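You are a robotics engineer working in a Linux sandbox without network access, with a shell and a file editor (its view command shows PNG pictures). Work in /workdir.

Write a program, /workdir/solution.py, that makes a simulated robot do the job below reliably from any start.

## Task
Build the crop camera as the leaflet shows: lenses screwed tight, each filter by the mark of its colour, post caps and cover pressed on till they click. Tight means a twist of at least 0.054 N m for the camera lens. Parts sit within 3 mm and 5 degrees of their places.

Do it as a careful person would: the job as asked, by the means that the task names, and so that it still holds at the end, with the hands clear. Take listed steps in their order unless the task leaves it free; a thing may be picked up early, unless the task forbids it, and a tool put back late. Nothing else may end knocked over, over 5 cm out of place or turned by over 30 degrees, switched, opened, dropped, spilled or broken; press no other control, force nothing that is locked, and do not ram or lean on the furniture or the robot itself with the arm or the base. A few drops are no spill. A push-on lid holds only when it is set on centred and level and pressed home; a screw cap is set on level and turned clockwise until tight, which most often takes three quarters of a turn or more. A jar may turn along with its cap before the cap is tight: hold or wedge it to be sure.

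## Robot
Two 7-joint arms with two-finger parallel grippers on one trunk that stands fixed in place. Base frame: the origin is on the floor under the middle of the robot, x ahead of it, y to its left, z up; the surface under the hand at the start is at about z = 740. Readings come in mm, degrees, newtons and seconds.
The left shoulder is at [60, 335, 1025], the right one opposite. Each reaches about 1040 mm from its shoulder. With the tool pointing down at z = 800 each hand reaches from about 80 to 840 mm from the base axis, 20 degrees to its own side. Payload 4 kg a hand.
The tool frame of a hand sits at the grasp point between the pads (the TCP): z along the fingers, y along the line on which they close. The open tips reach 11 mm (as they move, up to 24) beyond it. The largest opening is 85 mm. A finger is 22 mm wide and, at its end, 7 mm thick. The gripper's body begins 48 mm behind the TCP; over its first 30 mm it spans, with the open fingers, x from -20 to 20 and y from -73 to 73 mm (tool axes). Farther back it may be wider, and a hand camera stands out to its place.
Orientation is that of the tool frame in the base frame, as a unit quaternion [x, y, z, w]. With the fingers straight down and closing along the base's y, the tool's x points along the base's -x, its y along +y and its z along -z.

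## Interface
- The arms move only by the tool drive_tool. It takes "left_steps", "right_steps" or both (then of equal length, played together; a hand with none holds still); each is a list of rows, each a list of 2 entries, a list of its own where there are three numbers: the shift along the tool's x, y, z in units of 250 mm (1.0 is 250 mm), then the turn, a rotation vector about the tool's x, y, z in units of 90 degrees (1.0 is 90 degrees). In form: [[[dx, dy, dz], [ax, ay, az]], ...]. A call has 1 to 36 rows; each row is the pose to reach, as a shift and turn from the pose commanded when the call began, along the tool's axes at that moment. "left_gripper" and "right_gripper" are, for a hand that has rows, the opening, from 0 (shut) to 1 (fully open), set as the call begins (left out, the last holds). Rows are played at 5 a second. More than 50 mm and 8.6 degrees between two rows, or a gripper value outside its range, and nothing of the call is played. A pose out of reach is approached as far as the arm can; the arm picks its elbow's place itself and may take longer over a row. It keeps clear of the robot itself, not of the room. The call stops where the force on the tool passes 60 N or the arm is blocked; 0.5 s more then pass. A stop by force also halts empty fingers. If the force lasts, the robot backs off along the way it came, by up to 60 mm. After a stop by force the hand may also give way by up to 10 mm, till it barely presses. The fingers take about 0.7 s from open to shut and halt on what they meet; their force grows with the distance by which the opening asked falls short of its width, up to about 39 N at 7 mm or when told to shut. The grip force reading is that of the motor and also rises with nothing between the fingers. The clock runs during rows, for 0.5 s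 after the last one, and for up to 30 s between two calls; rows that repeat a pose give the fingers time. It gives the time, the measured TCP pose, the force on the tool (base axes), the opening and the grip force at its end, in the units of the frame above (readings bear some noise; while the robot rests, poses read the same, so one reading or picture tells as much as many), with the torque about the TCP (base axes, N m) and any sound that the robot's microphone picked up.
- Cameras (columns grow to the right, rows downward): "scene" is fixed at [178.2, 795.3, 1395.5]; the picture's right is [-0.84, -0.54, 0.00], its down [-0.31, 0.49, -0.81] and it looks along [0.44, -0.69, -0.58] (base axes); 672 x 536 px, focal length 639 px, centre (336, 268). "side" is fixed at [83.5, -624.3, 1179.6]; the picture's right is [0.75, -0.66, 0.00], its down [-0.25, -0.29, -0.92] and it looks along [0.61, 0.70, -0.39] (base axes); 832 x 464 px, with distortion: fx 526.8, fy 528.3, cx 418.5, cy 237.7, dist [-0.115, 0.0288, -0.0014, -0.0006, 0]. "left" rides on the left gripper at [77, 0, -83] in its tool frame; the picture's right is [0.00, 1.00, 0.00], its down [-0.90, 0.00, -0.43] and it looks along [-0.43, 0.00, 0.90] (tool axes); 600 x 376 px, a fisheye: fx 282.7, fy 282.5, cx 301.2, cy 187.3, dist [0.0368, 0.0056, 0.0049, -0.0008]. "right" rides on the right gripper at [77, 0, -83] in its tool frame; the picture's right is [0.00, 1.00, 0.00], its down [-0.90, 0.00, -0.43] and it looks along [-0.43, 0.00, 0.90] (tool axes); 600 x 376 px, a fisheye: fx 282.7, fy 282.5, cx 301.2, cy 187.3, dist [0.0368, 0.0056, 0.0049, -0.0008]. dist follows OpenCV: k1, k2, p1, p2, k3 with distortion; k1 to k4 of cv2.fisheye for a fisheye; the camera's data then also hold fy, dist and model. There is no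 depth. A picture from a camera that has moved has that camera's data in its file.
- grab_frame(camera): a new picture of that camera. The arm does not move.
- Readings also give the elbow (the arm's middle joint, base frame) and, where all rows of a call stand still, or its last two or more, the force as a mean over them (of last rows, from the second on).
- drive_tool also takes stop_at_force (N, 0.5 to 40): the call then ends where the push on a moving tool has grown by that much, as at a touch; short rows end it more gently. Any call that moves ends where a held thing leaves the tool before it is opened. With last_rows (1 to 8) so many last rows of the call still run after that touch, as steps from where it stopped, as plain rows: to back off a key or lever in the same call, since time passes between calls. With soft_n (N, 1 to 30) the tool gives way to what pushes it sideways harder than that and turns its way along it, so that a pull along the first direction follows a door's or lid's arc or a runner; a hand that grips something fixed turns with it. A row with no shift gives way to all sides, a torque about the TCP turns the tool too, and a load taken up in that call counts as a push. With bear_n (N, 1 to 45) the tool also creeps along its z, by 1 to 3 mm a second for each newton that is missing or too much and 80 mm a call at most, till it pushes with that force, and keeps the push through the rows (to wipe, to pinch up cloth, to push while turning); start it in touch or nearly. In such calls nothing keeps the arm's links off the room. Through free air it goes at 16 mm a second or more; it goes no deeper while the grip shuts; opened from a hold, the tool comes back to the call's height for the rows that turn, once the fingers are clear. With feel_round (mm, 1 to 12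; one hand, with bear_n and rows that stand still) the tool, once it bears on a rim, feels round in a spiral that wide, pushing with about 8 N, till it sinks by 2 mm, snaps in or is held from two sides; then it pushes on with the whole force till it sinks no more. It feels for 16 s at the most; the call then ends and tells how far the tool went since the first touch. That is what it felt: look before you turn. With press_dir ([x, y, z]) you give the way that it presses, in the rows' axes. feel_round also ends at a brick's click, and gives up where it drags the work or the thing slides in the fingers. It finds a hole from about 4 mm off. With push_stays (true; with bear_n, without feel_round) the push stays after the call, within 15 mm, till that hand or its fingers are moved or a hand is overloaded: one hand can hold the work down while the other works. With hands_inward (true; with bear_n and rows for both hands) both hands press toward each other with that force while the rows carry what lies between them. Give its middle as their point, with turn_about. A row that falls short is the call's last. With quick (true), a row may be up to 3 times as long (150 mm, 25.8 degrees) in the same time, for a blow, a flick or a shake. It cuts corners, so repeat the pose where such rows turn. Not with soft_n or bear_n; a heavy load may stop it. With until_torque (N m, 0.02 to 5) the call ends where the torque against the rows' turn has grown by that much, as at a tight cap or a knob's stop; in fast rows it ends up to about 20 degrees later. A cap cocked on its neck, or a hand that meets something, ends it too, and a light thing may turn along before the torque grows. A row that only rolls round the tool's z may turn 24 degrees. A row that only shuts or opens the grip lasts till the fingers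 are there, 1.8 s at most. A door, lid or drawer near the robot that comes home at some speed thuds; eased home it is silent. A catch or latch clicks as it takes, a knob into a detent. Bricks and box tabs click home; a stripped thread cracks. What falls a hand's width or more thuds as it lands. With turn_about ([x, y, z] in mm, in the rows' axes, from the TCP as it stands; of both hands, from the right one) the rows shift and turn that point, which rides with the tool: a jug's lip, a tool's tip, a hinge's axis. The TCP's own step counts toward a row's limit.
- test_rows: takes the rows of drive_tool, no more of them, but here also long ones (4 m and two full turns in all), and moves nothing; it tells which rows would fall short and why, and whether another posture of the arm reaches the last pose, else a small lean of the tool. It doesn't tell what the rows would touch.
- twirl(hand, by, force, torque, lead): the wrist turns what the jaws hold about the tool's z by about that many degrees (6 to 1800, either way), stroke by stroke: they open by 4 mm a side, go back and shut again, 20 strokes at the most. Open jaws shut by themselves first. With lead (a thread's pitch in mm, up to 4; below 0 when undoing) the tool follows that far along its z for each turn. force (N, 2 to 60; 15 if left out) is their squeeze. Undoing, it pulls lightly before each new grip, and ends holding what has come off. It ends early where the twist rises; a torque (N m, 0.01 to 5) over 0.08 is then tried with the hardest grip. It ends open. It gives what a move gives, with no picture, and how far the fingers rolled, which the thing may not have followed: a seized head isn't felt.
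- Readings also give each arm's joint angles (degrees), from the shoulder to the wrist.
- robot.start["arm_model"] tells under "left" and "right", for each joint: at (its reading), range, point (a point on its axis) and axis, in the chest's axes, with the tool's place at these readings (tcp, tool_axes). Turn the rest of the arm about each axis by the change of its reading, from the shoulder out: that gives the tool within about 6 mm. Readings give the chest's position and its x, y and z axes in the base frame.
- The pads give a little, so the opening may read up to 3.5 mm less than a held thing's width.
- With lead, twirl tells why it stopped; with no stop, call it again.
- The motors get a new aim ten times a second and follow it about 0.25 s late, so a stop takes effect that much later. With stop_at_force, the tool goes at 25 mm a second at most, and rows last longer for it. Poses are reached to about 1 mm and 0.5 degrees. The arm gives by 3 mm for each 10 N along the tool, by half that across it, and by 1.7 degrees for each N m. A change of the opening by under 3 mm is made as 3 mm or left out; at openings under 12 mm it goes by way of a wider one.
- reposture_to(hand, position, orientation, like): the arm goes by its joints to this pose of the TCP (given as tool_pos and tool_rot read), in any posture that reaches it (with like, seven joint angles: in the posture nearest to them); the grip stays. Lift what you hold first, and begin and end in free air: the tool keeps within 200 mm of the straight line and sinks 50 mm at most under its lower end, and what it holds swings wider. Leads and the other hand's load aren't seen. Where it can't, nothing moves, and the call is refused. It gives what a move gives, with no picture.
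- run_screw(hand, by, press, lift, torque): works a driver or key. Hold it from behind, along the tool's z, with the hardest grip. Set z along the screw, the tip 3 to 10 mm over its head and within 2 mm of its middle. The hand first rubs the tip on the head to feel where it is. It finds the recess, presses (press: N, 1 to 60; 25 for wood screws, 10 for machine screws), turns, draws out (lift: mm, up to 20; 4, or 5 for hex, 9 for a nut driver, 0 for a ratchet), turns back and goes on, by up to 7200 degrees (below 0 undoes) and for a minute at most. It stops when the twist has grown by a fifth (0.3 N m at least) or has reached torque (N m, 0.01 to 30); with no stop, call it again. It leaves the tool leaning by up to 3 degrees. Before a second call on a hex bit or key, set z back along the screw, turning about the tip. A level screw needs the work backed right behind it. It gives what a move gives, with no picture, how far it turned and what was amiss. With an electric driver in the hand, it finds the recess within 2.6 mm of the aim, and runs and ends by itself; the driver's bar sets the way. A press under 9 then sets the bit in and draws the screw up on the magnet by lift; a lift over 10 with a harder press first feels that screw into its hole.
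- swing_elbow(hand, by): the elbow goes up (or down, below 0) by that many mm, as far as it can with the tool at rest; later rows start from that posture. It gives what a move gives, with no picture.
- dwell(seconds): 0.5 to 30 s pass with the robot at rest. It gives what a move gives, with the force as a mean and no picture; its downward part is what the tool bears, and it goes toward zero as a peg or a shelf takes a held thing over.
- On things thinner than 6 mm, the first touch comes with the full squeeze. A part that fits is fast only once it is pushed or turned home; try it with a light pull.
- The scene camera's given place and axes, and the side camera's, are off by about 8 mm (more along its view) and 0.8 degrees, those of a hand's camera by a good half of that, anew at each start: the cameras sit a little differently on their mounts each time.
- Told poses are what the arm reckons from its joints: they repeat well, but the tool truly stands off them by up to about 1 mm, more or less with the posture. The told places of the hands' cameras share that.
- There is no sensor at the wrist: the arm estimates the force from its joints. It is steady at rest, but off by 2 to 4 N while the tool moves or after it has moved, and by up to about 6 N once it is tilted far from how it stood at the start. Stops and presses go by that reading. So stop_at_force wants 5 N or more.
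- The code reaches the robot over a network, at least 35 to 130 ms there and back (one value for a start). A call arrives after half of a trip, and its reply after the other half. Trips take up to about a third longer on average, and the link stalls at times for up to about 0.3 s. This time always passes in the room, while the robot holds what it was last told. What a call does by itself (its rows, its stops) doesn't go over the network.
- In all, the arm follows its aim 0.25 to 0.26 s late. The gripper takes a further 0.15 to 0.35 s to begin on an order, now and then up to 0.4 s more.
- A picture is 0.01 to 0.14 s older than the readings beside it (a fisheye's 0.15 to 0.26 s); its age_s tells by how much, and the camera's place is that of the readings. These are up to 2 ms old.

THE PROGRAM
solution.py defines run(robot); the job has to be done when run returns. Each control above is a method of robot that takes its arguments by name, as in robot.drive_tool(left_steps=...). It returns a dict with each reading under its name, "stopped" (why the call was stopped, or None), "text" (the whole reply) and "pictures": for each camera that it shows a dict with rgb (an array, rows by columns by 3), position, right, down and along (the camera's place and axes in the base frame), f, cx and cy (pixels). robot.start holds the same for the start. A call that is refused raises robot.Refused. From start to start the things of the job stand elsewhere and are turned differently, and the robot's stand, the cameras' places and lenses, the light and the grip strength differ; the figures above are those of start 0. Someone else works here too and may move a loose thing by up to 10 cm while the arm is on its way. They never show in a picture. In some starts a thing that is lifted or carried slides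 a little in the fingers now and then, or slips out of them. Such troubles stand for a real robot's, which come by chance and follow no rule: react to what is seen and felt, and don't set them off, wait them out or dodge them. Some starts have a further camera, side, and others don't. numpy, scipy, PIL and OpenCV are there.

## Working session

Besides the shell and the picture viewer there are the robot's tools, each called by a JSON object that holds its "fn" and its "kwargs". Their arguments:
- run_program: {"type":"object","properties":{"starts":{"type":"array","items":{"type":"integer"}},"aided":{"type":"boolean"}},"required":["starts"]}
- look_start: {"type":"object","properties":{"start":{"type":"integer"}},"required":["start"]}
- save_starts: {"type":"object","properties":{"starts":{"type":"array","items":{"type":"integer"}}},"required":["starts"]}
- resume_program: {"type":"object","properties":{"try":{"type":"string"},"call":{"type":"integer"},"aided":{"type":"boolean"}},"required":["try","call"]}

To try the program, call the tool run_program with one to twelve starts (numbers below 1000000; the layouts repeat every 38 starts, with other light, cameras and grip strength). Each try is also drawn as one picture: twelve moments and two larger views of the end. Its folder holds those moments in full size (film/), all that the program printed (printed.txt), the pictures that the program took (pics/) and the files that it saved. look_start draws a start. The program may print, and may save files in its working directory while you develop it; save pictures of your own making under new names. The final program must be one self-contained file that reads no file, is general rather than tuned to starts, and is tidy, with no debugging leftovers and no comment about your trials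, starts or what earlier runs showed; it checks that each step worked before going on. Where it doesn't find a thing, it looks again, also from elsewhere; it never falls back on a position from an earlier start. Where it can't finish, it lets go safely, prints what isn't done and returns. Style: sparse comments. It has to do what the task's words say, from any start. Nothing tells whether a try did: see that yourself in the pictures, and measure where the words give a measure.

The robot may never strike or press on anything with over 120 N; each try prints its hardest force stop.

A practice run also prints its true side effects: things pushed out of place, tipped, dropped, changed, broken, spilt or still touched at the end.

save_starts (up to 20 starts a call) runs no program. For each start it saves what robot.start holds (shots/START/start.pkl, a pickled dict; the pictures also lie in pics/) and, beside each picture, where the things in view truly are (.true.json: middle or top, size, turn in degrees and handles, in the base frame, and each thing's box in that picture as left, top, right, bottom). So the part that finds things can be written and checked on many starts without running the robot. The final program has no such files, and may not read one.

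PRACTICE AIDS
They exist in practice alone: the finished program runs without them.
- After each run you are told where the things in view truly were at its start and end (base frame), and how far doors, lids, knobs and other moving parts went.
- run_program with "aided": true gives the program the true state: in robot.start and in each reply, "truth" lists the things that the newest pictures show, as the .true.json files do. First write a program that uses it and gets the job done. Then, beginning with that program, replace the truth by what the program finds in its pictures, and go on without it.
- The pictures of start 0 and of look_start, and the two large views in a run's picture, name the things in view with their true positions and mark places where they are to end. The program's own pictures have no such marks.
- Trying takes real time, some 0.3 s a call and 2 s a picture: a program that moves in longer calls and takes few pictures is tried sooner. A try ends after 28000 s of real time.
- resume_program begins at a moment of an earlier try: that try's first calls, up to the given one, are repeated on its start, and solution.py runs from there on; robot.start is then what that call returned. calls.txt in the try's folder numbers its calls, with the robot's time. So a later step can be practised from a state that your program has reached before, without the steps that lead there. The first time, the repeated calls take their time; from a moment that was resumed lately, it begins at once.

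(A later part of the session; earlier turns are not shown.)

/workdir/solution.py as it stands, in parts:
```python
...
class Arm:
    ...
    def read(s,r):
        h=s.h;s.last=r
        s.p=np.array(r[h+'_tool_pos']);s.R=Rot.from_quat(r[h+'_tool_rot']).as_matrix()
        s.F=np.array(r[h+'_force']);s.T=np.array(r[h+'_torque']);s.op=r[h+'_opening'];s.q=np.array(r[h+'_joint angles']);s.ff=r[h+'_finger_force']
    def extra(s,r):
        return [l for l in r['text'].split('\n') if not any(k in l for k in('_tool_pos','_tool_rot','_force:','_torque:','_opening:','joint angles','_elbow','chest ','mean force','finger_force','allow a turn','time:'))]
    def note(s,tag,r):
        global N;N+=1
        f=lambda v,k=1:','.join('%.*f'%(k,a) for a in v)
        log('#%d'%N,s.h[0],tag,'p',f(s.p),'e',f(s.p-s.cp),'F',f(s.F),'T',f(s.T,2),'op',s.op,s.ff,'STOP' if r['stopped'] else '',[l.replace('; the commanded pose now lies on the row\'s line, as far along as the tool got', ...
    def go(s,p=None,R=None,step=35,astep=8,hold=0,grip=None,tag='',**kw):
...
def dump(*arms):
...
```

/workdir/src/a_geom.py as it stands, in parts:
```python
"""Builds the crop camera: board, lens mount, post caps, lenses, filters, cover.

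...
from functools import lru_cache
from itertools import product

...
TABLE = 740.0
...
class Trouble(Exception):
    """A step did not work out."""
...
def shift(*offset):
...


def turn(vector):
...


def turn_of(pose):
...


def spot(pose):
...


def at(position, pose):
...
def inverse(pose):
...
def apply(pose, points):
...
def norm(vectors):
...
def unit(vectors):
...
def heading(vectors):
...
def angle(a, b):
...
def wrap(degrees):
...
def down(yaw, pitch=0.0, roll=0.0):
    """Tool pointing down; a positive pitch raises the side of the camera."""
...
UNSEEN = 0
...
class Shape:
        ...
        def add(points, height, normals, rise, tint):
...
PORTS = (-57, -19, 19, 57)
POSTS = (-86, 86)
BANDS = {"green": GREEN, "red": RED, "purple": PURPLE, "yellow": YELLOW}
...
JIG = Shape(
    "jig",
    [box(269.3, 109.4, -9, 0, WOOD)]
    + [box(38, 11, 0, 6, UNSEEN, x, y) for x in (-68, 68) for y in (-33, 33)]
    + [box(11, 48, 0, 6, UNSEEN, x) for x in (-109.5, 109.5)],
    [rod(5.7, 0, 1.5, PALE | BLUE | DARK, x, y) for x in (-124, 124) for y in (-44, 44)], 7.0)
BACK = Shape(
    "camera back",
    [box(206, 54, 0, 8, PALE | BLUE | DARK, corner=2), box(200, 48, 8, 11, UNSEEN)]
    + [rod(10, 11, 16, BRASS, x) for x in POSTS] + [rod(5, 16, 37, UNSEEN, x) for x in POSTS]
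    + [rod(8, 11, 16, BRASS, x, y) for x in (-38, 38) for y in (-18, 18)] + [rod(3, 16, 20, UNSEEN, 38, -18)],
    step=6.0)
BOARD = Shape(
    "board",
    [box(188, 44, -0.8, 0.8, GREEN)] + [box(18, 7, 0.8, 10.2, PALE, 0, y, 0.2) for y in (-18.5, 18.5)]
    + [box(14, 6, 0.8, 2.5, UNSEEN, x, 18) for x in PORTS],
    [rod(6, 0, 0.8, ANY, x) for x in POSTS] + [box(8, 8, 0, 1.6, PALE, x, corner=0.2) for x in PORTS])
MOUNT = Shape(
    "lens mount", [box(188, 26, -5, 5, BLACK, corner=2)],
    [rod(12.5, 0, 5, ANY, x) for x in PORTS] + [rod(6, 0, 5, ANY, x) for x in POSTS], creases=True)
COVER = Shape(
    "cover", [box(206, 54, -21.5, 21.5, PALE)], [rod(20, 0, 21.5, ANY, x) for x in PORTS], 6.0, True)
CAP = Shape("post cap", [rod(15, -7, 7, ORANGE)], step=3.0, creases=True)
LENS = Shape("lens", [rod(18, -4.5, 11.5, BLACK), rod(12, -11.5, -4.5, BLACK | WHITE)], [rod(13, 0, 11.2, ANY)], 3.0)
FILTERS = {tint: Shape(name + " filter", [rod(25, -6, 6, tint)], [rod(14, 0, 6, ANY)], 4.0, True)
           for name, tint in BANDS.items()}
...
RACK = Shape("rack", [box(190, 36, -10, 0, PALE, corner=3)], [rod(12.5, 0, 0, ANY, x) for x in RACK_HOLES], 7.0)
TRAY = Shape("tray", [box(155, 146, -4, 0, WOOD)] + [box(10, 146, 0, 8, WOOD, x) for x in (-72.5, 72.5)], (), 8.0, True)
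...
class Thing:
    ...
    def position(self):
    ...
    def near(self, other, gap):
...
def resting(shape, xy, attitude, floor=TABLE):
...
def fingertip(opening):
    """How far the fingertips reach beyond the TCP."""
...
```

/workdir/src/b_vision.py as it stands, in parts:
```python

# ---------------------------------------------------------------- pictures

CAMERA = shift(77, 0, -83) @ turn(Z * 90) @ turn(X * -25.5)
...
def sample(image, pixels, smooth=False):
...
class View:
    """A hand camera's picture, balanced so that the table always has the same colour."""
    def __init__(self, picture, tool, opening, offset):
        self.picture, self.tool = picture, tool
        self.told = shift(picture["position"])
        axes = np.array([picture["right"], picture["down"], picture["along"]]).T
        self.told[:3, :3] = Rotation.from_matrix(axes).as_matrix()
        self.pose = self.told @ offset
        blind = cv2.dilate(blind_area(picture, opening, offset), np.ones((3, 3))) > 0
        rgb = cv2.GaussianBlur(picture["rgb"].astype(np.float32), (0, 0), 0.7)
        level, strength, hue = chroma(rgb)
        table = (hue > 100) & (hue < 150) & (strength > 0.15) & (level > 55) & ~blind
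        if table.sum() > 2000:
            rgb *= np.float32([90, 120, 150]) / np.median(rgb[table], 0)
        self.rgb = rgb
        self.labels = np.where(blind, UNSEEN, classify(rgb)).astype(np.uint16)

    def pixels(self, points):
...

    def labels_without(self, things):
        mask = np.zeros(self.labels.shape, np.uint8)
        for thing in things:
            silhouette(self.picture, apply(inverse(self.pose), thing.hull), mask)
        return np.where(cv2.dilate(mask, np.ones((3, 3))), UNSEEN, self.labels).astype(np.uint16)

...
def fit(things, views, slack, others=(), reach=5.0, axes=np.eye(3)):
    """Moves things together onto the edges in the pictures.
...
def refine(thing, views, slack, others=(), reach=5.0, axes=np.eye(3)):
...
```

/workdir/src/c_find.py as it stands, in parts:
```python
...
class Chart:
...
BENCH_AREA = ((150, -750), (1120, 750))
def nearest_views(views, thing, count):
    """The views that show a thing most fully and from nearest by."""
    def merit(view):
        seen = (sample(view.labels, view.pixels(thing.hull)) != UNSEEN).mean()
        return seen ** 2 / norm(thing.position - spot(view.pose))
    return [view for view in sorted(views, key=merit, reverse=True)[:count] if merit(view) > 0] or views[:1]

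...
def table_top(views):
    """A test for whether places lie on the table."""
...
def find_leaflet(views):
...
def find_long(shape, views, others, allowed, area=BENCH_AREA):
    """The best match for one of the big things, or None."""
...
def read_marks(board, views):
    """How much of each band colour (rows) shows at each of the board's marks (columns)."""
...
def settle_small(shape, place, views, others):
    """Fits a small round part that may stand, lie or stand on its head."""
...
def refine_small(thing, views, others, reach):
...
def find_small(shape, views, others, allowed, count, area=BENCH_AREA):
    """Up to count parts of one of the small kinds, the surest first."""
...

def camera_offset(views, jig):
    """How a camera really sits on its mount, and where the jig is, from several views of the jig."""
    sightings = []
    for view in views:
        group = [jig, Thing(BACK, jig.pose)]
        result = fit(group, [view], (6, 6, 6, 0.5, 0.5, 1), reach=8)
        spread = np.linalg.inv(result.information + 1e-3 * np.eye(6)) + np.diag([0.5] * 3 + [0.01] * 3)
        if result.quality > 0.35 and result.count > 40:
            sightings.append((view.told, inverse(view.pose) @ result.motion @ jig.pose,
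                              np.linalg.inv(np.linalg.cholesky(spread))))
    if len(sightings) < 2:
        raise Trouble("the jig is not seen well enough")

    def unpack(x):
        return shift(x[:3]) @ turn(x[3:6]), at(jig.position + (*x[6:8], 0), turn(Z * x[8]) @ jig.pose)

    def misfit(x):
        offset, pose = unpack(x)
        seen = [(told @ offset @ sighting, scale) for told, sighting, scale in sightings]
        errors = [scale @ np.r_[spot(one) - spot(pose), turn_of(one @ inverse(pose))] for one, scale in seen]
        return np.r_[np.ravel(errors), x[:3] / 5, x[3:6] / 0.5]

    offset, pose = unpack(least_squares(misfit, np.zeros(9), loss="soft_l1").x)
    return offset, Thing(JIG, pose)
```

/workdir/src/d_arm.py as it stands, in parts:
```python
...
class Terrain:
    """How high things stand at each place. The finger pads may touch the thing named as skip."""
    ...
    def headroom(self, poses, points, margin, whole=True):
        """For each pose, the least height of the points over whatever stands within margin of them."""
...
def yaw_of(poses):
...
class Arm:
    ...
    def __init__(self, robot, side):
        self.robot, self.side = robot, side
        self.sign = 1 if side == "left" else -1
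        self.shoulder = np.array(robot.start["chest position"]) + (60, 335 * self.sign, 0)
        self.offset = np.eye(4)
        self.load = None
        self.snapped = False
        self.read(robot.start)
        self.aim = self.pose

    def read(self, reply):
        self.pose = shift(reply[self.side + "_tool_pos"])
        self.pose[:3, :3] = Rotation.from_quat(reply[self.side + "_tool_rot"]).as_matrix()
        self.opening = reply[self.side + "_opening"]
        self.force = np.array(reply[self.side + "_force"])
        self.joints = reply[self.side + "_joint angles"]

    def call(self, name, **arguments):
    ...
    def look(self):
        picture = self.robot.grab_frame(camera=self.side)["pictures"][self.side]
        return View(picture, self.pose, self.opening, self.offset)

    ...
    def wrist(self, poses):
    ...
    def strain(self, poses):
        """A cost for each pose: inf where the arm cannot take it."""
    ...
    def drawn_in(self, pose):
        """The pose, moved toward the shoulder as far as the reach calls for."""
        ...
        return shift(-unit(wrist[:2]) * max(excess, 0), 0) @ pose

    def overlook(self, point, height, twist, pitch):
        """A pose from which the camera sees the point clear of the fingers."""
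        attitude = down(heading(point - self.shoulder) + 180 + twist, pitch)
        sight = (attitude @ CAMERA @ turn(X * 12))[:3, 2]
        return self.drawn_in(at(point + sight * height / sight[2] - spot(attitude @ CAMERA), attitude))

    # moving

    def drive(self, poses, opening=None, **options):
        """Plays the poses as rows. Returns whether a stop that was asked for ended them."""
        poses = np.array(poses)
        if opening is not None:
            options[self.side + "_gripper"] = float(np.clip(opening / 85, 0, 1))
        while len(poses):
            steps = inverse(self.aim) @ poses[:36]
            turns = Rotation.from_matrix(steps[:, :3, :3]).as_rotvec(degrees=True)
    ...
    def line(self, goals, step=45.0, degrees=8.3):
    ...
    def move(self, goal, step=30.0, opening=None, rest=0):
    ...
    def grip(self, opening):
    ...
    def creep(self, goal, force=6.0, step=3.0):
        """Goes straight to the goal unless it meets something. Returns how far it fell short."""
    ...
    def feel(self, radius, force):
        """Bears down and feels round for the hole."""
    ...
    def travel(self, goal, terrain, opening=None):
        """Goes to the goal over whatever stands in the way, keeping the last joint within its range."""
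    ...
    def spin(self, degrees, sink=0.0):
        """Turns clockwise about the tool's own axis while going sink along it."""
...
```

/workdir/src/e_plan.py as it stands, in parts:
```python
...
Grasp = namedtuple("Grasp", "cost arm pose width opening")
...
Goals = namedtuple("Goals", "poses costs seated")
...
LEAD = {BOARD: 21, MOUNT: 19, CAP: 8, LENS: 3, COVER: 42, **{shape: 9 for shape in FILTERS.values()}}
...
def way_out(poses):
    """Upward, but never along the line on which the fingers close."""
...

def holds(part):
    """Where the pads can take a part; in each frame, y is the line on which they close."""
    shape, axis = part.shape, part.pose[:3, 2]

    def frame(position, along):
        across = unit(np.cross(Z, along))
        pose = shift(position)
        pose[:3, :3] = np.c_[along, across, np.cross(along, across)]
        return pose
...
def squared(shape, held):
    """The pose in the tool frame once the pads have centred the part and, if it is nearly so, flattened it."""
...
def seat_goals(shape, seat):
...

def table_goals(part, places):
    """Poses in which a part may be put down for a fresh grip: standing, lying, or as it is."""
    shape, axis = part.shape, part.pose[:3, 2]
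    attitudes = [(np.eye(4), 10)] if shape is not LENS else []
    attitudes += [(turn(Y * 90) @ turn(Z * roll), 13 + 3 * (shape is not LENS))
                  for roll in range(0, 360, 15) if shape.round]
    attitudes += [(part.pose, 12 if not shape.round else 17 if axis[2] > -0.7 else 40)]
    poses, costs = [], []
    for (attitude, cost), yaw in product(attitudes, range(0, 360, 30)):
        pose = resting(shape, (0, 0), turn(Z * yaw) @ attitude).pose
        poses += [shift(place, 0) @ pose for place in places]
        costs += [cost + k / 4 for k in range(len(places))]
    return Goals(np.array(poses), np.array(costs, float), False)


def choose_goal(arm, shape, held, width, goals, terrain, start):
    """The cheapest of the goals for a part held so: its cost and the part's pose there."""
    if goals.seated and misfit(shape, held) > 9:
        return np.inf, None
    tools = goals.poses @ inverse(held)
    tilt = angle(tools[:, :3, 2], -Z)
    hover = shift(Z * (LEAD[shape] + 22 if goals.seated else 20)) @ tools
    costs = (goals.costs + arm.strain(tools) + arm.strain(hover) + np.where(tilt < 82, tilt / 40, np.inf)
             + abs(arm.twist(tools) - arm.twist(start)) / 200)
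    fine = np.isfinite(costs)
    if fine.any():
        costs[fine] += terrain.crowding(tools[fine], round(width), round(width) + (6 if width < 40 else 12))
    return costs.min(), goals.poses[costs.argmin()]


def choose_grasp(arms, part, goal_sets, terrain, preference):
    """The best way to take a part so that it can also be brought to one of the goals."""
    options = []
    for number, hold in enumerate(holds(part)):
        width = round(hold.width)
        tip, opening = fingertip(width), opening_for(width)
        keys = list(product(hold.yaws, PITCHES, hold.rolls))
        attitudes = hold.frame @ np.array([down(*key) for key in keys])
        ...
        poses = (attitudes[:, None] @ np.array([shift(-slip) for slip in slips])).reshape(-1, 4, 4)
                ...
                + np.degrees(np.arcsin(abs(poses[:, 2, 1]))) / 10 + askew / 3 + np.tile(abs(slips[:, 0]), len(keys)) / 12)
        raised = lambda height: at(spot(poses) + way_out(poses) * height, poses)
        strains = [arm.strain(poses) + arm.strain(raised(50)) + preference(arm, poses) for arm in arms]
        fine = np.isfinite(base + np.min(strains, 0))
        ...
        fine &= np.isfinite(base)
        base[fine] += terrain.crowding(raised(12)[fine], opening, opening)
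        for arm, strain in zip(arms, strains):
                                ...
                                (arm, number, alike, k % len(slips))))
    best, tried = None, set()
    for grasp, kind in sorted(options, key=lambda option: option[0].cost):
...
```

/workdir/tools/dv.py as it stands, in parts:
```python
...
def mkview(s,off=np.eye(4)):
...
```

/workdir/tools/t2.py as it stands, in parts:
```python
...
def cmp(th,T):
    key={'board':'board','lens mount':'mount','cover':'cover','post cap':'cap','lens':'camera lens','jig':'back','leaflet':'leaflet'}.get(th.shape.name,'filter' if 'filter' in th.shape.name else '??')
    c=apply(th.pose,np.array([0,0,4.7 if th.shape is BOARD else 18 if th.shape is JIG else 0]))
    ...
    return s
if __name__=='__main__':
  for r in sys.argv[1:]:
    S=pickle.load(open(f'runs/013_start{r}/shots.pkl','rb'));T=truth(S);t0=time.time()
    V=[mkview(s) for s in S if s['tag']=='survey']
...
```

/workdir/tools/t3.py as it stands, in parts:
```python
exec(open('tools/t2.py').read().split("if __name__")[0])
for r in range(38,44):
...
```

```bash
cd /workdir && python3 - <<'E'
import re
def sub(f,a,b,n=1):
    s=open(f).read(); assert s.count(a)>=1,(f,a); open(f,'w').write(s.replace(a,b) if n==0 else s.replace(a,b,n))
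sub('src/a_geom.py','from itertools import product','from itertools import permutations, product')
sub('src/b_vision.py','''        self.picture, self.tool = picture, tool
        self.told = shift(picture["position"])
        axes = np.array([picture["right"], picture["down"], picture["along"]]).T
        self.told[:3, :3] = Rotation.from_matrix(axes).as_matrix()
        self.pose = self.told @ offset
''','''        self.picture, self.opening = picture, opening
        axes = Rotation.from_matrix(np.array([picture["right"], picture["down"], picture["along"]]).T)
        self.tool = at(spot(tool), turn(axes.as_rotvec(degrees=True)) @ inverse(CAMERA))
        self.told = self.tool @ CAMERA
        self.pose = self.told @ offset
''')
sub('src/b_vision.py','''    def labels_without(self''','''    def share_seen(self, thing):
        return (sample(self.labels, self.pixels(thing.hull)) != UNSEEN).mean()

    def labels_without(self''')
sub('src/c_find.py','''    def merit(view):
        seen = (sample(view.labels, view.pixels(thing.hull)) != UNSEEN).mean()
        return seen ** 2 / norm(thing.position - spot(view.pose))
''','''    def merit(view):
        return view.share_seen(thing) ** 2 / norm(thing.position - spot(view.pose))
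''')
sub('src/c_find.py','''def camera_offset(views, jig):''','''def remeasure(thing, views, others):
    """A thing's pose from new pictures, starting from where it was."""
    shape = thing.shape
    if shape.round:
        kept = refine_small(thing, views, others, 4)
        if kept.quality > 0.65:
            return kept
        fresh = settle_small(shape, kept.position[:2], views, others)
        return fresh if fresh.quality > kept.quality + 0.03 else kept
    slack = (4, 4, 3, 6, 2, 2) if shape in (BOARD, MOUNT) else (4, 4, 0.5, 0.2, 0.2, 2)
    return refine(thing, views, slack, others, 5, thing.pose[:3, :3])


def find_load(guess, view, others):
    """Where a held part is; it may have slid or swung between the pads."""
    axes, pads = view.tool[:3, :3], view.tool @ shift(Z * 18)
    best = refine(guess, [view], (2, 0.3, 2, 2, 6, 2), others, 4, axes)
    if best.quality < 0.45:
        slides = [shift(x, 0, z) @ turn(Y * pitch) for x, z, pitch in
                  ((7, 0, 0), (-7, 0, 0), (0, 7, 0), (0, 0, 12), (0, 0, -12), (0, 0, 28), (0, 0, -28))]
        for slide in slides:
            other = refine(guess.moved(pads @ slide @ inverse(pads)), [view], (4, 0.3, 4, 6, 10, 3), others, 5, axes)
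            best = other if other.quality > max(best.quality + 0.1, 0.4) else best
    return best


def camera_offset(views, jig):''')
s=open('src/e_plan.py').read()
i=s.index('def table_goals');j=s.index('def choose_goal')
s=s[:i]+'''def table_goals(part, terrain, on_table):
    """Free places where a part may be put down for a fresh grip: standing, lying, or as it is."""
    shape = part.shape
    attitudes = [(np.eye(4), 0)] if shape is not LENS else []
    attitudes += [(turn(Y * 90) @ turn(Z * roll), 3) for roll in range(0, 360, 15) if shape.round]
    attitudes += [(part.pose, 2 if not shape.round else 7 if part.pose[2, 2] > -0.7 else 30)]
    stances = np.array([resting(shape, (0, 0), turn(Z * yaw) @ attitude).pose
                        for attitude, _ in attitudes for yaw in range(0, 360, 30)])
    stance_costs = np.repeat([cost for _, cost in attitudes], 12)
    places = np.array(list(product(range(340, 680, 30), range(-420, 421, 30))), float)
    places = places[on_table(places + (0, shape.radius)) & on_table(places - (shape.radius, 0))
                    & on_table(places - (0, shape.radius))]
    poses, costs = [], []
    for place in sorted(places, key=lambda place: norm((place - (470, 0)) * (1, 0.7))):
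        moved = shift(place, 0) @ stances
        free = terrain.headroom(moved, shape.hull, 32 if shape.round else 28, False) > -1
        if free.any() and all(norm(place - spot(other[0])[:2]) > 45 for other in poses):
            poses.append(moved[free])
            costs.append(stance_costs[free] + len(costs) / 4)
        if len(poses) == (3 if shape.round else 8):
            break
    if not poses:
        raise Trouble("no free place on the table")
    return Goals(np.vstack(poses), np.hstack(costs), False)


'''+s[j:]
s=s.replace('def choose_grasp(arms, part, goal_sets, terrain, preference):','def choose_grasp(arms, part, goals, terrain, preference):')
i=s.index('    best, tried = None, set()')
s=s[:i]+'''    best, tried = Grasp(np.inf, *[None] * 4), set()
    for grasp, kind in sorted(options, key=lambda option: option[0].cost):
        if grasp.cost + goals.costs.min() > best.cost - 1 or len(tried) > (900 if goals.seated else 60):
            break
        if kind not in tried:
            tried.add(kind)
            held = squared(part.shape, inverse(grasp.pose) @ part.pose)
            cost = grasp.cost + choose_goal(grasp.arm, part.shape, held, grasp.width, goals, terrain, grasp.pose)[0]
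            best = grasp._replace(cost=cost) if cost < best.cost else best
    return best
'''
s=s.replace('''def holds(part):''','''def raised(poses, height):
    return at(spot(poses) + way_out(poses) * height, poses)


def holds(part):''')
s=s.replace('''        raised = lambda height: at(spot(poses) + way_out(poses) * height, poses)
''','').replace('arm.strain(raised(50))','arm.strain(raised(poses, 50))').replace('raised(12)[fine]','raised(poses[fine], 12)')
open('src/e_plan.py','w').write(s)
sub('src/d_arm.py','''        picture = self.robot.grab_frame(camera=self.side)["pictures"][self.side]
''','''        picture = self.call("grab_frame", camera=self.side)["pictures"][self.side]
''')
sub('src/d_arm.py','''    # moving
''','''    def upright(self, tip, twist, opening):
        """The most upright pose within reach that has the fingertips at tip."""
        toward = unit((self.shoulder - tip) * (1, 1, 0))
        poses = np.array([at(tip, turn(np.cross(Z, toward) * lean) @ down(heading(toward) + twist))
                          for lean in np.arange(0, 15, 0.5)]) @ shift(-Z * fingertip(opening))
        return poses[np.argmax(norm(self.wrist(poses) + Z * 10) < self.REACH)]

    # moving
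''')
sub('src/d_arm.py','''        self.load = None
''','''        self.load = self.width = None
''')
E
cat > src/f_job.py <<'E'


# ---------------------------------------------------------------- the job

STOCK = {COVER: 1, RACK: 1, BOARD: 1, MOUNT: 1, TRAY: 1, **dict.fromkeys(FILTERS.values(), 1), CAP: 2, LENS: 4}
# Height of each part's middle over the jig's plate, as set down and once it is home.
SEATS = {BOARD: (16.8, 16.8), MOUNT: (23, 23), CAP: (36, 35), LENS: (36.5, 33.5), COVER: (31.5, 29.5),
         **dict.fromkeys(FILTERS.values(), (42, 42))}
OUTLOOKS = ((0, 12, 490, 230), (90, 15, 600, 300), (180, 20, 720, 260))


def apart(a, b):
    """How far two poses differ, with a degree counted as a millimetre."""
    return norm(spot(a) - spot(b)) + np.degrees(np.arccos(np.clip(
        ((a[..., :3, :3] * b[..., :3, :3]).sum((-1, -2)) - 1) / 2, -1, 1)))


class Job:
    def __init__(self, robot):
        self.arms = [Arm(robot, side) for side in ("left", "right")]
        self.busy = None
        self.built, self.loose = [], []
        self.on_table = None

    @property
    def frame(self):
        return self.built[1].pose

    def things(self, without=None):
        return [thing for thing in self.built + self.loose if thing is not without]

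    def terrain(self, skip=None):
        return Terrain(self.things(), skip, TABLE if self.built else TABLE + 60)

    def use(self, arm):
        if self.busy not in (None, arm):
            self.park(self.busy)
        self.busy = arm
        return arm

    def park(self, arm):
        place = np.array([380, 450 * arm.sign, 1000])
        twist = np.clip(arm.twist(arm.aim), -120, 120)
        arm.travel(at(place, down(heading(place - arm.shoulder) + 180 + twist)), self.terrain())

    def nearest_arm(self, point):
        return self.use(min(self.arms, key=lambda arm: max(norm(point - arm.shoulder), 700) - (arm is self.busy)))

    # looking

    def look_around(self, round_=0):
        views = []
        for arm in sorted(self.arms, key=lambda arm: arm is not self.busy):
            for yaw, pitch, x, y in OUTLOOKS:
                attitude = down(arm.sign * (yaw + 20 * (round_ % 2)), pitch)
                eye = np.array([x, y * arm.sign, 1060]) - (round_ % 3) * np.array([15, 60 * arm.sign, 20])
                self.use(arm).travel(at(eye - spot(attitude @ CAMERA), attitude), self.terrain(), 85)
                views.append((arm, arm.look()))
        return views

    def look_at(self, arm, point, height, twist, pitch=12):
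        self.use(arm).travel(arm.overlook(point, height, twist, pitch), self.terrain(), 85)
        return arm.look()

    def get_bearings(self, round_):
        """Finds the jig, calibrates both hand cameras on it and then finds everything else."""
        self.built, self.loose = [], []
        for arm in self.arms:
            arm.offset = np.eye(4)
        taken = self.look_around(round_)
        views = [view for _, view in taken]
        self.on_table = table_top(views)
        jig = find_long(JIG, views, [], self.on_table)
        if not jig:
            raise Trouble("the jig is not found")
        if jig.pose[:2, 1] @ jig.position[:2] < 0:
            jig.pose = jig.pose @ turn(Z * 180)
        self.loose = [thing for thing in [find_leaflet(views)] if thing]
        for arm in sorted(self.arms, key=lambda arm: arm is not self.busy):
            twists = np.array([110, 0, -110]) * np.copysign(1, arm.twist(arm.aim))
            close = [self.look_at(arm, jig.position, height, twist) for height, twist in zip((230, 190, 220), twists)]
            arm.offset, jig = camera_offset(close + [view for owner, view in taken if owner is arm], jig)
            note("calibrated", arm.side, spot(arm.offset), turn_of(arm.offset), jig)  # dev
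            taken += [(arm, view) for view in close]
        self.built = [jig, Thing(BACK, jig.pose)]
        self.take_stock([View(view.picture, view.tool, view.opening, arm.offset) for arm, view in taken])

    def take_stock(self, views, area=BENCH_AREA):
        """Searches the pictures for the things whose place is not known."""
        for shape, count in STOCK.items():
            missing = count - sum(thing.shape is shape for thing in self.things())
            if missing > 0 and shape.round:
                self.loose += find_small(shape, views, self.things(), self.on_table, missing, area)
            elif missing > 0:
                self.loose += [thing for thing in [find_long(shape, views, self.things(), self.on_table, area)] if thing]
        note("stock", *self.loose)  # dev

    def update(self, things, views):
        """Measures things anew and forgets those that are gone."""
        for thing in things:
            again = remeasure(thing, nearest_views(views, thing, 2), self.things(thing))
            note("update", again, views=views)  # dev
            if again.quality > 0.3:
                thing.pose, thing.quality = again.pose, again.quality
            else:
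                self.loose.remove(thing)

    def survey(self, round_):
        views = [view for _, view in self.look_around(round_)]
        self.update([thing for thing in self.loose if thing.shape in STOCK], views)
        self.take_stock(views)

    def inspect(self, arm, part, views):
        """Takes a close look at a part and its neighbours; if it has gone, searches round about."""
        self.update([thing for thing in self.loose if thing is part or (
            thing.shape in LEAD and thing.near(part, 40) and views[-1].share_seen(thing) > 0.9)], views)
        if part not in self.loose:
            view = self.look_at(arm, part.position, 250, np.clip(arm.twist(arm.aim), -140, 140), 15)
            self.take_stock([view], (part.position[:2] - 260, part.position[:2] + 260))
            raise Trouble(f"the {part.shape.name} is not where it was")

    def measure_work(self, view, load=()):
        """Finds the camera under construction again, as this arm sees it."""
        for group, slack in ((self.built, (2.5, 2.5, 0.5, 0.1, 0.1, 0.5)), (self.built[1:], (0.5, 0.5, 0.1, 0.05, 0.05, 0.2))):
            result = fit(group, [view], slack, self.things() + list(load), 2 + slack[0])
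            if result.quality > 0.25:
                for thing in group:
                    thing.pose = result.motion @ thing.pose
            note("work", result.quality, result.count, Thing(JIG, self.frame))  # dev
        note(draw=self.built, views=[view], others=self.things() + list(load))  # dev

    def measure_load(self, arm, view):
        if arm.opening < arm.width - 4:
            name, arm.load = arm.load.shape.name, None
            raise Trouble(f"the {name} slipped out")
        found = find_load(arm.load.moved(view.tool), view, self.things())
        note("load", found, "change", spot(inverse(view.tool) @ found.pose) - arm.load.position, views=[view])  # dev
        if found.quality > 0.3:
            arm.load = found.moved(inverse(view.tool))
        return arm.load.moved(view.tool)

    # handling

    def plan_grasp(self, parts, seat, preference):
        """The part and grasp that lead to the seat, or else to a better place on the table."""
        for direct in (True, False):
            plans = []
            for part in parts:
                terrain = self.terrain(part)
                goals = seat_goals(part.shape, self.frame @ seat) if direct else table_goals(part, terrain, self.on_table)
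                plans.append((choose_grasp(self.arms, part, goals, terrain, preference), part))
            grasp, part = min(plans, key=lambda plan: plan[0].cost - plan[1].quality)
            if np.isfinite(grasp.cost):
                note("plan", direct, grasp.cost, grasp.arm.side, grasp.pose, part)  # dev
                return part, grasp
        raise Trouble(f"no way to take the {parts[0].shape.name}")

    def pick(self, parts, seat):
        part, grasp = self.plan_grasp(parts, seat, lambda arm, poses: 0.5 * (arm is not self.busy))
        for _ in range(4):
            arm, first = self.use(grasp.arm), grasp.pose
            arm.travel(raised(first, 50), self.terrain(), 85)
            views = [arm.look()]
            self.inspect(arm, part, views)
            _, grasp = self.plan_grasp([part], seat, lambda other, poses: 3 * (other is not arm) + np.minimum(
                np.maximum(apart(poses, first) - 20, 0) / 15, 3))
            if grasp.arm is arm and apart(grasp.pose, first) < 35:
                break
        else:
            raise Trouble(f"cannot get over the {part.shape.name}")
        before = part.pose
        arm.drive(arm.line([raised(grasp.pose, 45), raised(grasp.pose, 22)], 20) + [raised(grasp.pose, 22)] * 2)
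        self.inspect(arm, part, views + [arm.look()])
        if norm(part.position - spot(before)) > 4 or angle(part.pose[:3, 2], before[:3, 2]) > 10:
            raise Trouble(f"the {part.shape.name} has moved")
        goal = shift((part.position - spot(before)) * (1, 1, 0)) @ grasp.pose
        arm.move(raised(goal, 22), opening=grasp.opening, rest=4)
        if arm.creep(goal) > 2.5:
            raise Trouble(f"the fingers do not get down round the {part.shape.name}")
        arm.grip(0)
        if not -3.5 < arm.opening - grasp.width < 7:
            arm.grip(grasp.opening)
            raise Trouble(f"the {part.shape.name} is not in the fingers")
        self.loose.remove(part)
        arm.load = Thing(part.shape, squared(part.shape, inverse(arm.pose) @ part.pose))
        arm.width = grasp.width
        arm.drive(arm.line([raised(goal, 16)], 6) + arm.line([raised(goal, 50)], 12)[-3:] + [raised(goal, 50)] * 2)
        self.measure_load(arm, arm.look())
        return arm

    def choose(self, arm, goals):
        cost, goal = choose_goal(arm, arm.load.shape, arm.load.pose, arm.width, goals, self.terrain(), arm.aim)
        note("goal", cost, goal @ inverse(arm.load.pose) if goal is not None else None)  # dev
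        return goal if np.isfinite(cost) else None

    def let_go(self, arm):
        """Opens and draws back. Returns the part where it was left."""
        part, arm.load = arm.load.moved(arm.pose), None
        arm.grip(arm.width + (7 if arm.width < 40 else 14))
        arm.drive(arm.line([raised(arm.aim, 45)], 10))
        return part

    def put_down(self, arm):
        for _ in range(3):
            goal = self.choose(arm, table_goals(arm.load.moved(arm.aim), self.terrain(), self.on_table))
            if goal is None:
                raise Trouble(f"nowhere to put the {arm.load.shape.name}")
            hover = shift(Z * 20) @ goal @ inverse(arm.load.pose)
            arm.travel(hover, self.terrain())
            self.measure_load(arm, arm.look())
            if apart(shift(Z * 20) @ goal @ inverse(arm.load.pose), hover) < 12:
                break
        arm.move(shift(Z * 15) @ goal @ inverse(arm.load.pose))
        arm.creep(shift(Z * -6) @ goal @ inverse(arm.load.pose), 5)
        self.loose.append(self.let_go(arm))

    def line_up(self, arm, seat):
        """Brings the held part just over its seat. Returns the tool's pose with the part seated, or None."""
        shape = arm.load.shape
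        for _ in range(4):
            goal = self.choose(arm, seat_goals(shape, self.frame @ seat))
            if goal is None:
                return None
            local = inverse(self.frame) @ goal

            def tool(height):
                return shift(Z * height) @ self.frame @ local @ inverse(arm.load.pose)

            arm.travel(tool(LEAD[shape] + 22), self.terrain())
            for height in (LEAD[shape] + 6, LEAD[shape] + 4):
                before = tool(0)
                view = arm.look()
                self.measure_work(view, [self.measure_load(arm, view)])
                if apart(tool(0), before) > 10:
                    break
                arm.move(tool(height), 10, rest=2)
            else:
                return tool(0)
        raise Trouble(f"the {shape.name} does not stay put in the fingers")

    def set_in(self, arm, seat):
        """Lowers the held part into its seat. Returns whether it went in."""
        shape = arm.load.shape
        slack = {LENS: 1.5, COVER: 4}.get(shape, 2.2)
        for _ in range(3):
            tool = self.line_up(arm, seat)
            if tool is None:
                return False
            arm.creep(shift(Z * -5) @ tool, step=2)
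            note("down", arm.pose[2, 3] - tool[2, 3])  # dev
            if arm.pose[2, 3] - tool[2, 3] > slack:
                arm.feel(3, 12)
                note("felt", spot(arm.pose) - spot(tool))  # dev
            if arm.pose[2, 3] - tool[2, 3] < slack:
                return True
            arm.move(shift(Z * (LEAD[shape] + 22)) @ at(spot(arm.pose), tool), 8)
        return False

    def check_seat(self, part, view):
        """Makes sure by sight that a part sits where it should."""
        self.measure_work(view, [part])
        found = refine(part, [view], (2, 2, 2, 3, 3, 2), self.things(part), 4)
        note("check", found, found.position - part.position, views=[view])  # dev
        return found.quality > 0.3 and norm(found.position - part.position) < 3 and angle(found.pose[:3, 2], Z) < 5

    def recover(self):
        """Gets the working hand clear and empty."""
        arm = self.busy
        arm.aim = arm.pose
        if arm.load and arm.opening < arm.width - 4:
            arm.load = None
        if arm.pose[2, 3] < TABLE + 130:
            arm.move(arm.drawn_in(raised(arm.pose, 45)), 12)
        if arm.load:
            self.put_down(arm)

    def persist(self, step, tries):
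        """Runs a step until it works."""
        for round_ in range(tries):
            try:
                if round_:
                    self.recover()
                return step(round_)
            except Trouble as trouble:
                note("TROUBLE", str(trouble))  # dev
                last = trouble
        raise last

    # the steps

    def fit_part(self, shape, place):
        seat = shift(place, 0, SEATS[shape][0])

        def attempt(round_):
            if round_ % 4 == 3 or not any(thing.shape is shape for thing in self.loose):
                self.survey(round_)
            parts = [thing for thing in self.loose if thing.shape is shape]
            if not parts:
                raise Trouble(f"the {shape.name} is not found")
            arm = self.pick(parts, seat)
            if not self.set_in(arm, seat):
                raise Trouble(f"the {shape.name} does not go in with this grip")
            self.let_go(arm)
            arm.move(arm.aim, opening=85, rest=4)
            part = Thing(shape, self.frame @ seat)
            if not self.check_seat(part, arm.look()):
                note("UNSURE")  # dev
            self.built.append(part)
            return part

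        return self.persist(attempt, 9)

    def press_home(self, part):
        """Presses on a cap or the cover with the shut fingertips until it clicks."""
        def attempt(round_):
            arm = self.nearest_arm(part.position)
            twist = np.clip(arm.twist(arm.aim), -140, 140)
            pose = arm.upright(part.position + Z * part.shape.top, twist, 0)
            arm.travel(shift(Z * 20) @ pose, self.terrain(), 0)
            arm.snapped = False
            arm.creep(shift(Z * -6) @ pose, step=2)
            push = arm.force[2] - 1
            while not arm.snapped and arm.force[2] - push < 50 and arm.pose[2, 3] > pose[2, 3] - 8:
                arm.move(shift(Z * -3.5) @ arm.aim, 1.5, rest=1)
            arm.move(shift(Z * 25) @ pose, 8)
            if not arm.snapped:
                raise Trouble(f"the {part.shape.name} does not click")

        self.persist(attempt, 3)
        part.pose = part.pose @ shift(Z * np.diff(SEATS[part.shape]))

    def tighten(self, lens):
        """Runs a lens down its thread in long strokes, then twists it tight."""
        def attempt(round_):
            arm = self.nearest_arm(lens.position)

            def pose(twist, depth):
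                tip = apply(self.frame, inverse(self.frame)[:3] @ lens.pose[:, 3] * (1, 1, 0)) + Z * (SEATS[LENS][0] + 2 - depth)
                return arm.upright(tip, twist, 18)

            def slant(twist):
                """How far the fingers are from closing across the mount, where they have most room."""
                return abs(wrap(2 * (yaw_of(pose(twist, 0)) - heading(self.frame[:, 0])))) / 2

            start = min(range(100, 156, 5), key=lambda twist: sum(50 < slant(twist - k) < 76 for k in (0, 255)))
            arm.travel(shift(Z * 30) @ pose(start, 0), self.terrain(), 50)
            self.measure_work(arm.look())
            arm.move(shift(Z * 14) @ pose(start, 0), opening=24, rest=3)
            for stroke in range(4):
                self.take_lens(arm, pose(start, 0.7 * stroke))
                arm.spin(255, 0.7)
                arm.grip(23)
                arm.move(shift(Z * 12) @ arm.aim)
                if stroke < 3:
                    arm.spin(-255)
            last = min(range(-70, 111, 5), key=lambda twist: slant(twist - 40))
            for _ in range(6):
                arm.spin(wrap(arm.twist(arm.aim)) - last)
                self.take_lens(arm, pose(last, 2.8), None)
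                reply = arm.call("twirl", hand=arm.side, by=80, force=15, torque=0.15, lead=1)
                arm.aim = arm.pose
                arm.move(shift(Z * 14) @ arm.aim)
                if "rose to the torque" in reply["text"]:
                    return
            raise Trouble("a lens does not come tight")

        self.persist(attempt, 3)
        lens.pose = lens.pose @ shift(Z * np.diff(SEATS[LENS]))

    @staticmethod
    def take_lens(arm, pose, squeeze=15.5):
        arm.move(shift(Z * 12) @ pose)
        if arm.creep(pose, 8, 4) > 3:
            raise Trouble("the fingers do not get down round a lens")
        if squeeze:
            arm.grip(squeeze)
            if abs(arm.opening - LENS.width) > 1.3:
                arm.grip(26)
                raise Trouble("a lens is not in the fingers")

    def read_bands(self, board):
        """The colour of the board's mark at each port."""
        def attempt(round_):
            arm = self.nearest_arm(board.position)
            twist = np.clip(arm.twist(arm.aim) + 70 * round_ * -np.sign(arm.twist(arm.aim)), -140, 140)
            view = self.look_at(arm, board.position, 170, twist)
            self.measure_work(view)
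            marks = read_marks(board, [view])
            order = max(permutations(range(4)), key=lambda rows: marks[rows, range(4)].sum())
            note("marks", marks.round(2).tolist(), order)  # dev
            if np.sort(marks[order, range(4)])[1] < 0.3:
                raise Trouble("the colour marks cannot be read")
            return [list(BANDS.values())[row] for row in order]

        return self.persist(attempt, 4)

    def build(self, todo):
        self.persist(self.get_bearings, 4)
        bands = self.read_bands(self.fit_part(BOARD, 0))
        todo.remove("board")
        self.fit_part(MOUNT, 0)
        todo.remove("lens mount")
        for post in POSTS:
            self.press_home(self.fit_part(CAP, post))
        todo.remove("post caps")
        for port in PORTS:
            self.tighten(self.fit_part(LENS, port))
        todo.remove("lenses")
        for port, tint in zip(PORTS, bands):
            self.fit_part(FILTERS[tint], port)
        todo.remove("filters")
        self.press_home(self.fit_part(COVER, 0))
        todo.remove("cover")


def run(robot):
    job = Job(robot)
    todo = ["board", "lens mount", "post caps", "lenses", "filters", "cover"]
    try:
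        job.build(todo)
    except Trouble as trouble:
        print(f"Stopped: {trouble}. Not done: {', '.join(todo)}.")
    try:
        if todo:
            job.recover()
        job.park(job.busy)
    except Trouble as trouble:
        print(f"The hand could not be cleared: {trouble}.")
E
cat > src/z_dev.py <<'E'


# ---- development logging
import pickle, time, traceback, os
np.set_printoptions(precision=1, suppress=True, linewidth=220)
_D = dict(n=0, shots=[], truth=[], draws=[], t=0, log=None, job=None, events=[])


def _log(*a):
    if _D["log"] is None:
        _D["log"] = open("log.txt", "w")
    print(*a, file=_D["log"], flush=True)


def _f(v, k=1):
    return ",".join("%.*f" % (k, a) for a in np.ravel(v))


def _thing(th):
    key = {"board": "board", "lens mount": "mount", "cover": "cover", "post cap": "cap", "lens": "camera lens", "jig": "back"}.get(
        th.shape.name, "filter" if "filter" in th.shape.name else "??")
    c = apply(th.pose, np.array([0, 0, 4.7 if th.shape is BOARD else 18 if th.shape is JIG else 0]))
    ts = sorted([t for t in _D["truth"] if key in t["name"]], key=lambda t: norm(c - t["centre"]))
    s = "<%s q%.2f %s t%.0f y%.0f" % (th.shape.name, th.quality, _f(c), angle(th.pose[:3, 2], Z),
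                                     heading(-th.pose[:, 2] if th.shape.round else th.pose[:, 0]))
    if ts:
        s += " | ERR %s t%d y%d" % (_f(c - ts[0]["centre"]), ts[0]["tilt"], ts[0]["yaw"])
    return s + ">"


def _fmt(a):
    if isinstance(a, Thing):
        return _thing(a)
    if isinstance(a, np.ndarray) and a.shape == (4, 4):
        return "[%s yaw %.0f tilt %.0f roll %.0f]" % (_f(spot(a)), yaw_of(a), angle(a[:3, 2], -Z), np.degrees(np.arcsin(a[2, 1])))
    if isinstance(a, np.ndarray):
        return _f(a, 2)
    return "%.2f" % a if isinstance(a, float) else str(a)


def note(*a, views=None, draw=None, others=()):
    if a:
        _log("   ", ("\n      " if a[0] == "stock" else " ").join(_fmt(x) for x in a), "S%d" % (len(_D["shots"]) - 1) if views else "")
        if a[0] in ("TROUBLE", "UNSURE"):
            _D["events"].append("#%d %s" % (_D["n"], " ".join(a)))
    draw = draw or [x for x in a if isinstance(x, Thing)]
    if (views or a[:1] == ("stock",)) and draw:
        pack = lambda ts: [(t.shape.name, t.pose.copy(), t.quality) for t in ts]
        _D["draws"].append(dict(shot=len(_D["shots"]) - 1, tag=a[0] if a else "work", things=pack(draw),
                                others=pack([o for o in (others or _D["job"].things()) if o not in draw])))


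_call = Arm.call


def _logged(self, name, **kw):
    _D["n"] += 1
    try:
        r = _call(self, name, **kw)
    except Trouble as e:
        _log("#%d" % _D["n"], self.side[0], name, "REFUSED", e)
        raise
    _D["t"] = r["time"]
    if name == "grab_frame":
        tr = r.get("truth") or []
        names = [(t["name"], np.array(t["centre"])) for t in tr]
        _D["truth"] = tr + [t for t in _D["truth"] if len(_D["shots"]) < 14 and not any(
            n == t["name"] and norm(c - t["centre"]) < 10 for n, c in names)]
        _D["shots"].append(dict(pic=r["pictures"][self.side], p=spot(self.pose), R=self.pose[:3, :3], op=self.opening, q=self.joints,
                                truth=tr, hand=self.side, off=self.offset, n=_D["n"], tag=""))
        return r
    extra = [l.split("; the commanded")[0].replace("the force on the tool changed by as much as was asked", "force") for l in r["text"].split("\n")
             if not any(k in l for k in ("_tool_pos", "_tool_rot", "_force:", "_torque:", "_opening:", "joint angles", "_elbow", "chest ",
                                         "mean force", "finger_force", "allow a turn", "time:", "truth"))]
    who = [f.name for f in traceback.extract_stack()[:-1] if f.name not in ("drive", "call")][-2:]
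    _log("#%d %.0fs" % (_D["n"], r["time"]), self.side[0], "/".join(who), len(kw.get(self.side + "_steps", [])), _fmt(self.pose), "F", _f(self.force, 0),
         "op", self.opening, "q", _f(self.joints, 0) if who[-1] in ("travel", "spin") else "", extra or "")
    return r


Arm.call = _logged
_init = Job.__init__


def _job_init(self, robot):
    _init(self, robot)
    _D["job"] = self


Job.__init__ = _job_init
_run = run


def run(robot):
    t0 = time.time()
    try:
        _run(robot)
    except Exception:
        _log(traceback.format_exc())
        print(traceback.format_exc()[-600:])
    finally:
        for s in _D["shots"]:
            s["pic"] = dict(s["pic"], rgb=cv2.imencode(".png", s["pic"]["rgb"])[1])
        pickle.dump(dict(shots=_D["shots"], draws=_D["draws"]), open("shots.pkl", "wb"))
        _log("END sim %.0f real %.0f cpu %.0f" % (_D["t"], time.time() - t0, time.process_time()), _D["events"])
E
cat > tools/build.py <<'E'
import sys,glob
final='final' in sys.argv
s=''.join(open(f).read() for f in sorted(glob.glob('/workdir/src/[a-y]_*.py')))
if final: s=''.join(l for l in s.splitlines(True) if not l.rstrip().endswith('# dev'))
else: s+=open('/workdir/src/z_dev.py').read()
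compile(s,'solution.py','exec')
open('/workdir/solution.py','w').write(s)
print(len(s.splitlines()),'lines')
E
python3 tools/build.py && cat > tools/t4.py <<'E'
exec(open('tools/t2.py').read().split("if __name__")[0])
exec(open('src/z_dev.py').read().split('_call = Arm.call')[0].replace('open("log.txt", "w")','sys.stdout'))
class Rb: start=pickle.load(open('shots/0/start.pkl','rb'))
for r in sys.argv[1:]:
    S=pickle.load(open(f'runs/013_start{r}/shots.pkl','rb'));T=truth(S);t0=time.time();_D['truth']=T
    job=Job(Rb);_D['job']=job
    V=[mkview(s) for s in S if s['tag']=='survey']
    job.on_table=table_top(V);jig=find_long(JIG,V,[],job.on_table);jig.pose=jig.pose@turn(Z*180)
    off={}
    for h in('left','right'):
        off[h],j=camera_offset([mkview(s) for s in S if s['hand']==h],jig);note(j)
    V=[mkview(s,off[s['hand']]) for s in S]
    job.built=[j,Thing(BACK,j.pose)];job.loose=[find_leaflet(V)]
    job.take_stock(V);print(time.time()-t0)
    for sh,pl in[(BOARD,0),(MOUNT,0),(CAP,-86),(CAP,86)]+[(LENS,p) for p in PORTS]+list(zip(FILTERS.values(),PORTS))+[(COVER,0)]:
        t0=time.time();seat=shift(pl,0,SEATS[sh][0])
        part,g=job.plan_grasp([t for t in job.loose if t.shape is sh],seat,lambda a,p:0)
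        job.loose.remove(part);job.built.append(Thing(sh,job.frame@seat));print('%.1f'%(time.time()-t0))
E
python3 tools/t4.py 38
```

```text
1593 lines
    <jig q0.00 610.2,150.1,767.6 t0 y-90 | ERR 0.2,0.1,0.6 t0 y-90> 
    <jig q0.00 610.3,150.2,767.6 t0 y-90 | ERR 0.3,0.2,0.6 t0 y-90> 
    stock
      <leaflet q0.46 807.6,212.1,744.3 t61 y-92>
      <cover q0.71 836.4,-172.3,761.9 t0 y107 | ERR 0.4,0.7,-0.1 t0 y107>
      <rack q0.47 610.2,-124.9,750.5 t0 y90>
      <board q0.58 488.8,299.8,747.2 t0 y-79 | ERR -0.2,-0.2,2.2 t0 y-79>
      <lens mount q0.70 703.4,432.7,751.5 t5 y40 | ERR 0.4,0.7,0.5 t5 y-140>
      <tray q0.53 597.8,435.3,744.1 t0 y90>
      <green filter q0.80 383.1,-147.5,745.7 t1 y-18 | ERR 0.1,-0.5,-0.3 t0 y-127>
      <red filter q0.84 513.8,53.2,745.4 t1 y168 | ERR 0.8,-0.8,-0.6 t0 y7>
      <purple filter q0.65 413.2,-229.4,745.8 t1 y-22 | ERR 0.2,-1.4,-0.2 t0 y-161>
      <yellow filter q0.55 467.2,-50.9,745.6 t1 y58 | ERR -0.8,-0.9,-0.4 t0 y-84>
      <post cap q0.72 468.2,145.0,746.8 t1 y78 | ERR 0.2,-0.0,-0.2 t0 y137>
      <post cap q0.68 536.1,160.7,746.8 t0 y123 | ERR 0.1,-0.3,-0.2 t0 y108>
      <lens q0.71 657.9,-112.3,748.0 t91 y-122 | ERR -1.1,0.7,-1.0 t90 y-122>
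      <lens q0.64 533.3,-77.1,748.5 t84 y-118 | ERR -0.7,-3.1,-0.5 t90 y-120>
      <lens q0.61 611.2,-147.4,755.4 t0 y178 | ERR 1.2,0.6,1.4 t0 y-90>
      <lens q0.52 822.4,6.7,748.6 t92 y-107 | ERR 163.4,119.7,-0.4 t90 y-122> 
9.323180913925171
    plan True 0.77 left [488.8,299.9,764.8 yaw -79 tilt 0 roll -0] <board q0.58 488.8,299.8,747.2 t0 y-79 | ERR -0.2,-0.2,2.2 t0 y-79> 
0.2
    plan True 4.70 left [722.4,450.9,772.2 yaw 40 tilt 5 roll -4] <lens mount q0.70 703.4,432.7,751.5 t5 y40 | ERR 0.4,0.7,0.5 t5 y-140> 
1.5
    plan True 1.60 left [536.1,160.7,766.5 yaw 0 tilt 0 roll 0] <post cap q0.68 536.1,160.7,746.8 t0 y123 | ERR 0.1,-0.3,-0.2 t0 y108> 
0.7
    plan True 1.63 left [468.1,144.7,766.4 yaw 75 tilt 1 roll 0] <post cap q0.72 468.2,145.0,746.8 t1 y78 | ERR 0.2,-0.0,-0.2 t0 y137> 
0.4
    plan True 3.69 left [610.0,-145.0,778.3 yaw 120 tilt 8 roll 0] <lens q0.61 611.2,-147.4,755.4 t0 y178 | ERR 1.2,0.6,1.4 t0 y-90> 
1.3
    plan True 3.36 left [537.7,-68.7,767.8 yaw -118 tilt 9 roll -0] <lens q0.64 533.3,-77.1,748.5 t84 y-118 | ERR -0.7,-3.1,-0.5 t90 y-120> 
0.5
    plan True 3.97 right [663.1,-103.9,768.3 yaw -122 tilt 9 roll 0] <lens q0.71 657.9,-112.3,748.0 t91 y-122 | ERR -1.1,0.7,-1.0 t90 y-122> 
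0.2Traceback (most recent call last):
  File "/workdir/tools/t4.py", line 17, in <module>
    part,g=job.plan_grasp([t for t in job.loose if t.shape is sh],seat,lambda a,p:0)
           ~~~~~~~~~~~~~~^^^^^^^^^^^^^^^^^^^^^^^^^^^^^^^^^^^^^^^^^^^^^^^^^^^^^^^^^^^
  File "/workdir/src/f_job.py", line 156, in plan_grasp
    raise Trouble(f"no way to take the {parts[0].shape.name}")
Trouble: no way to take the lens
```

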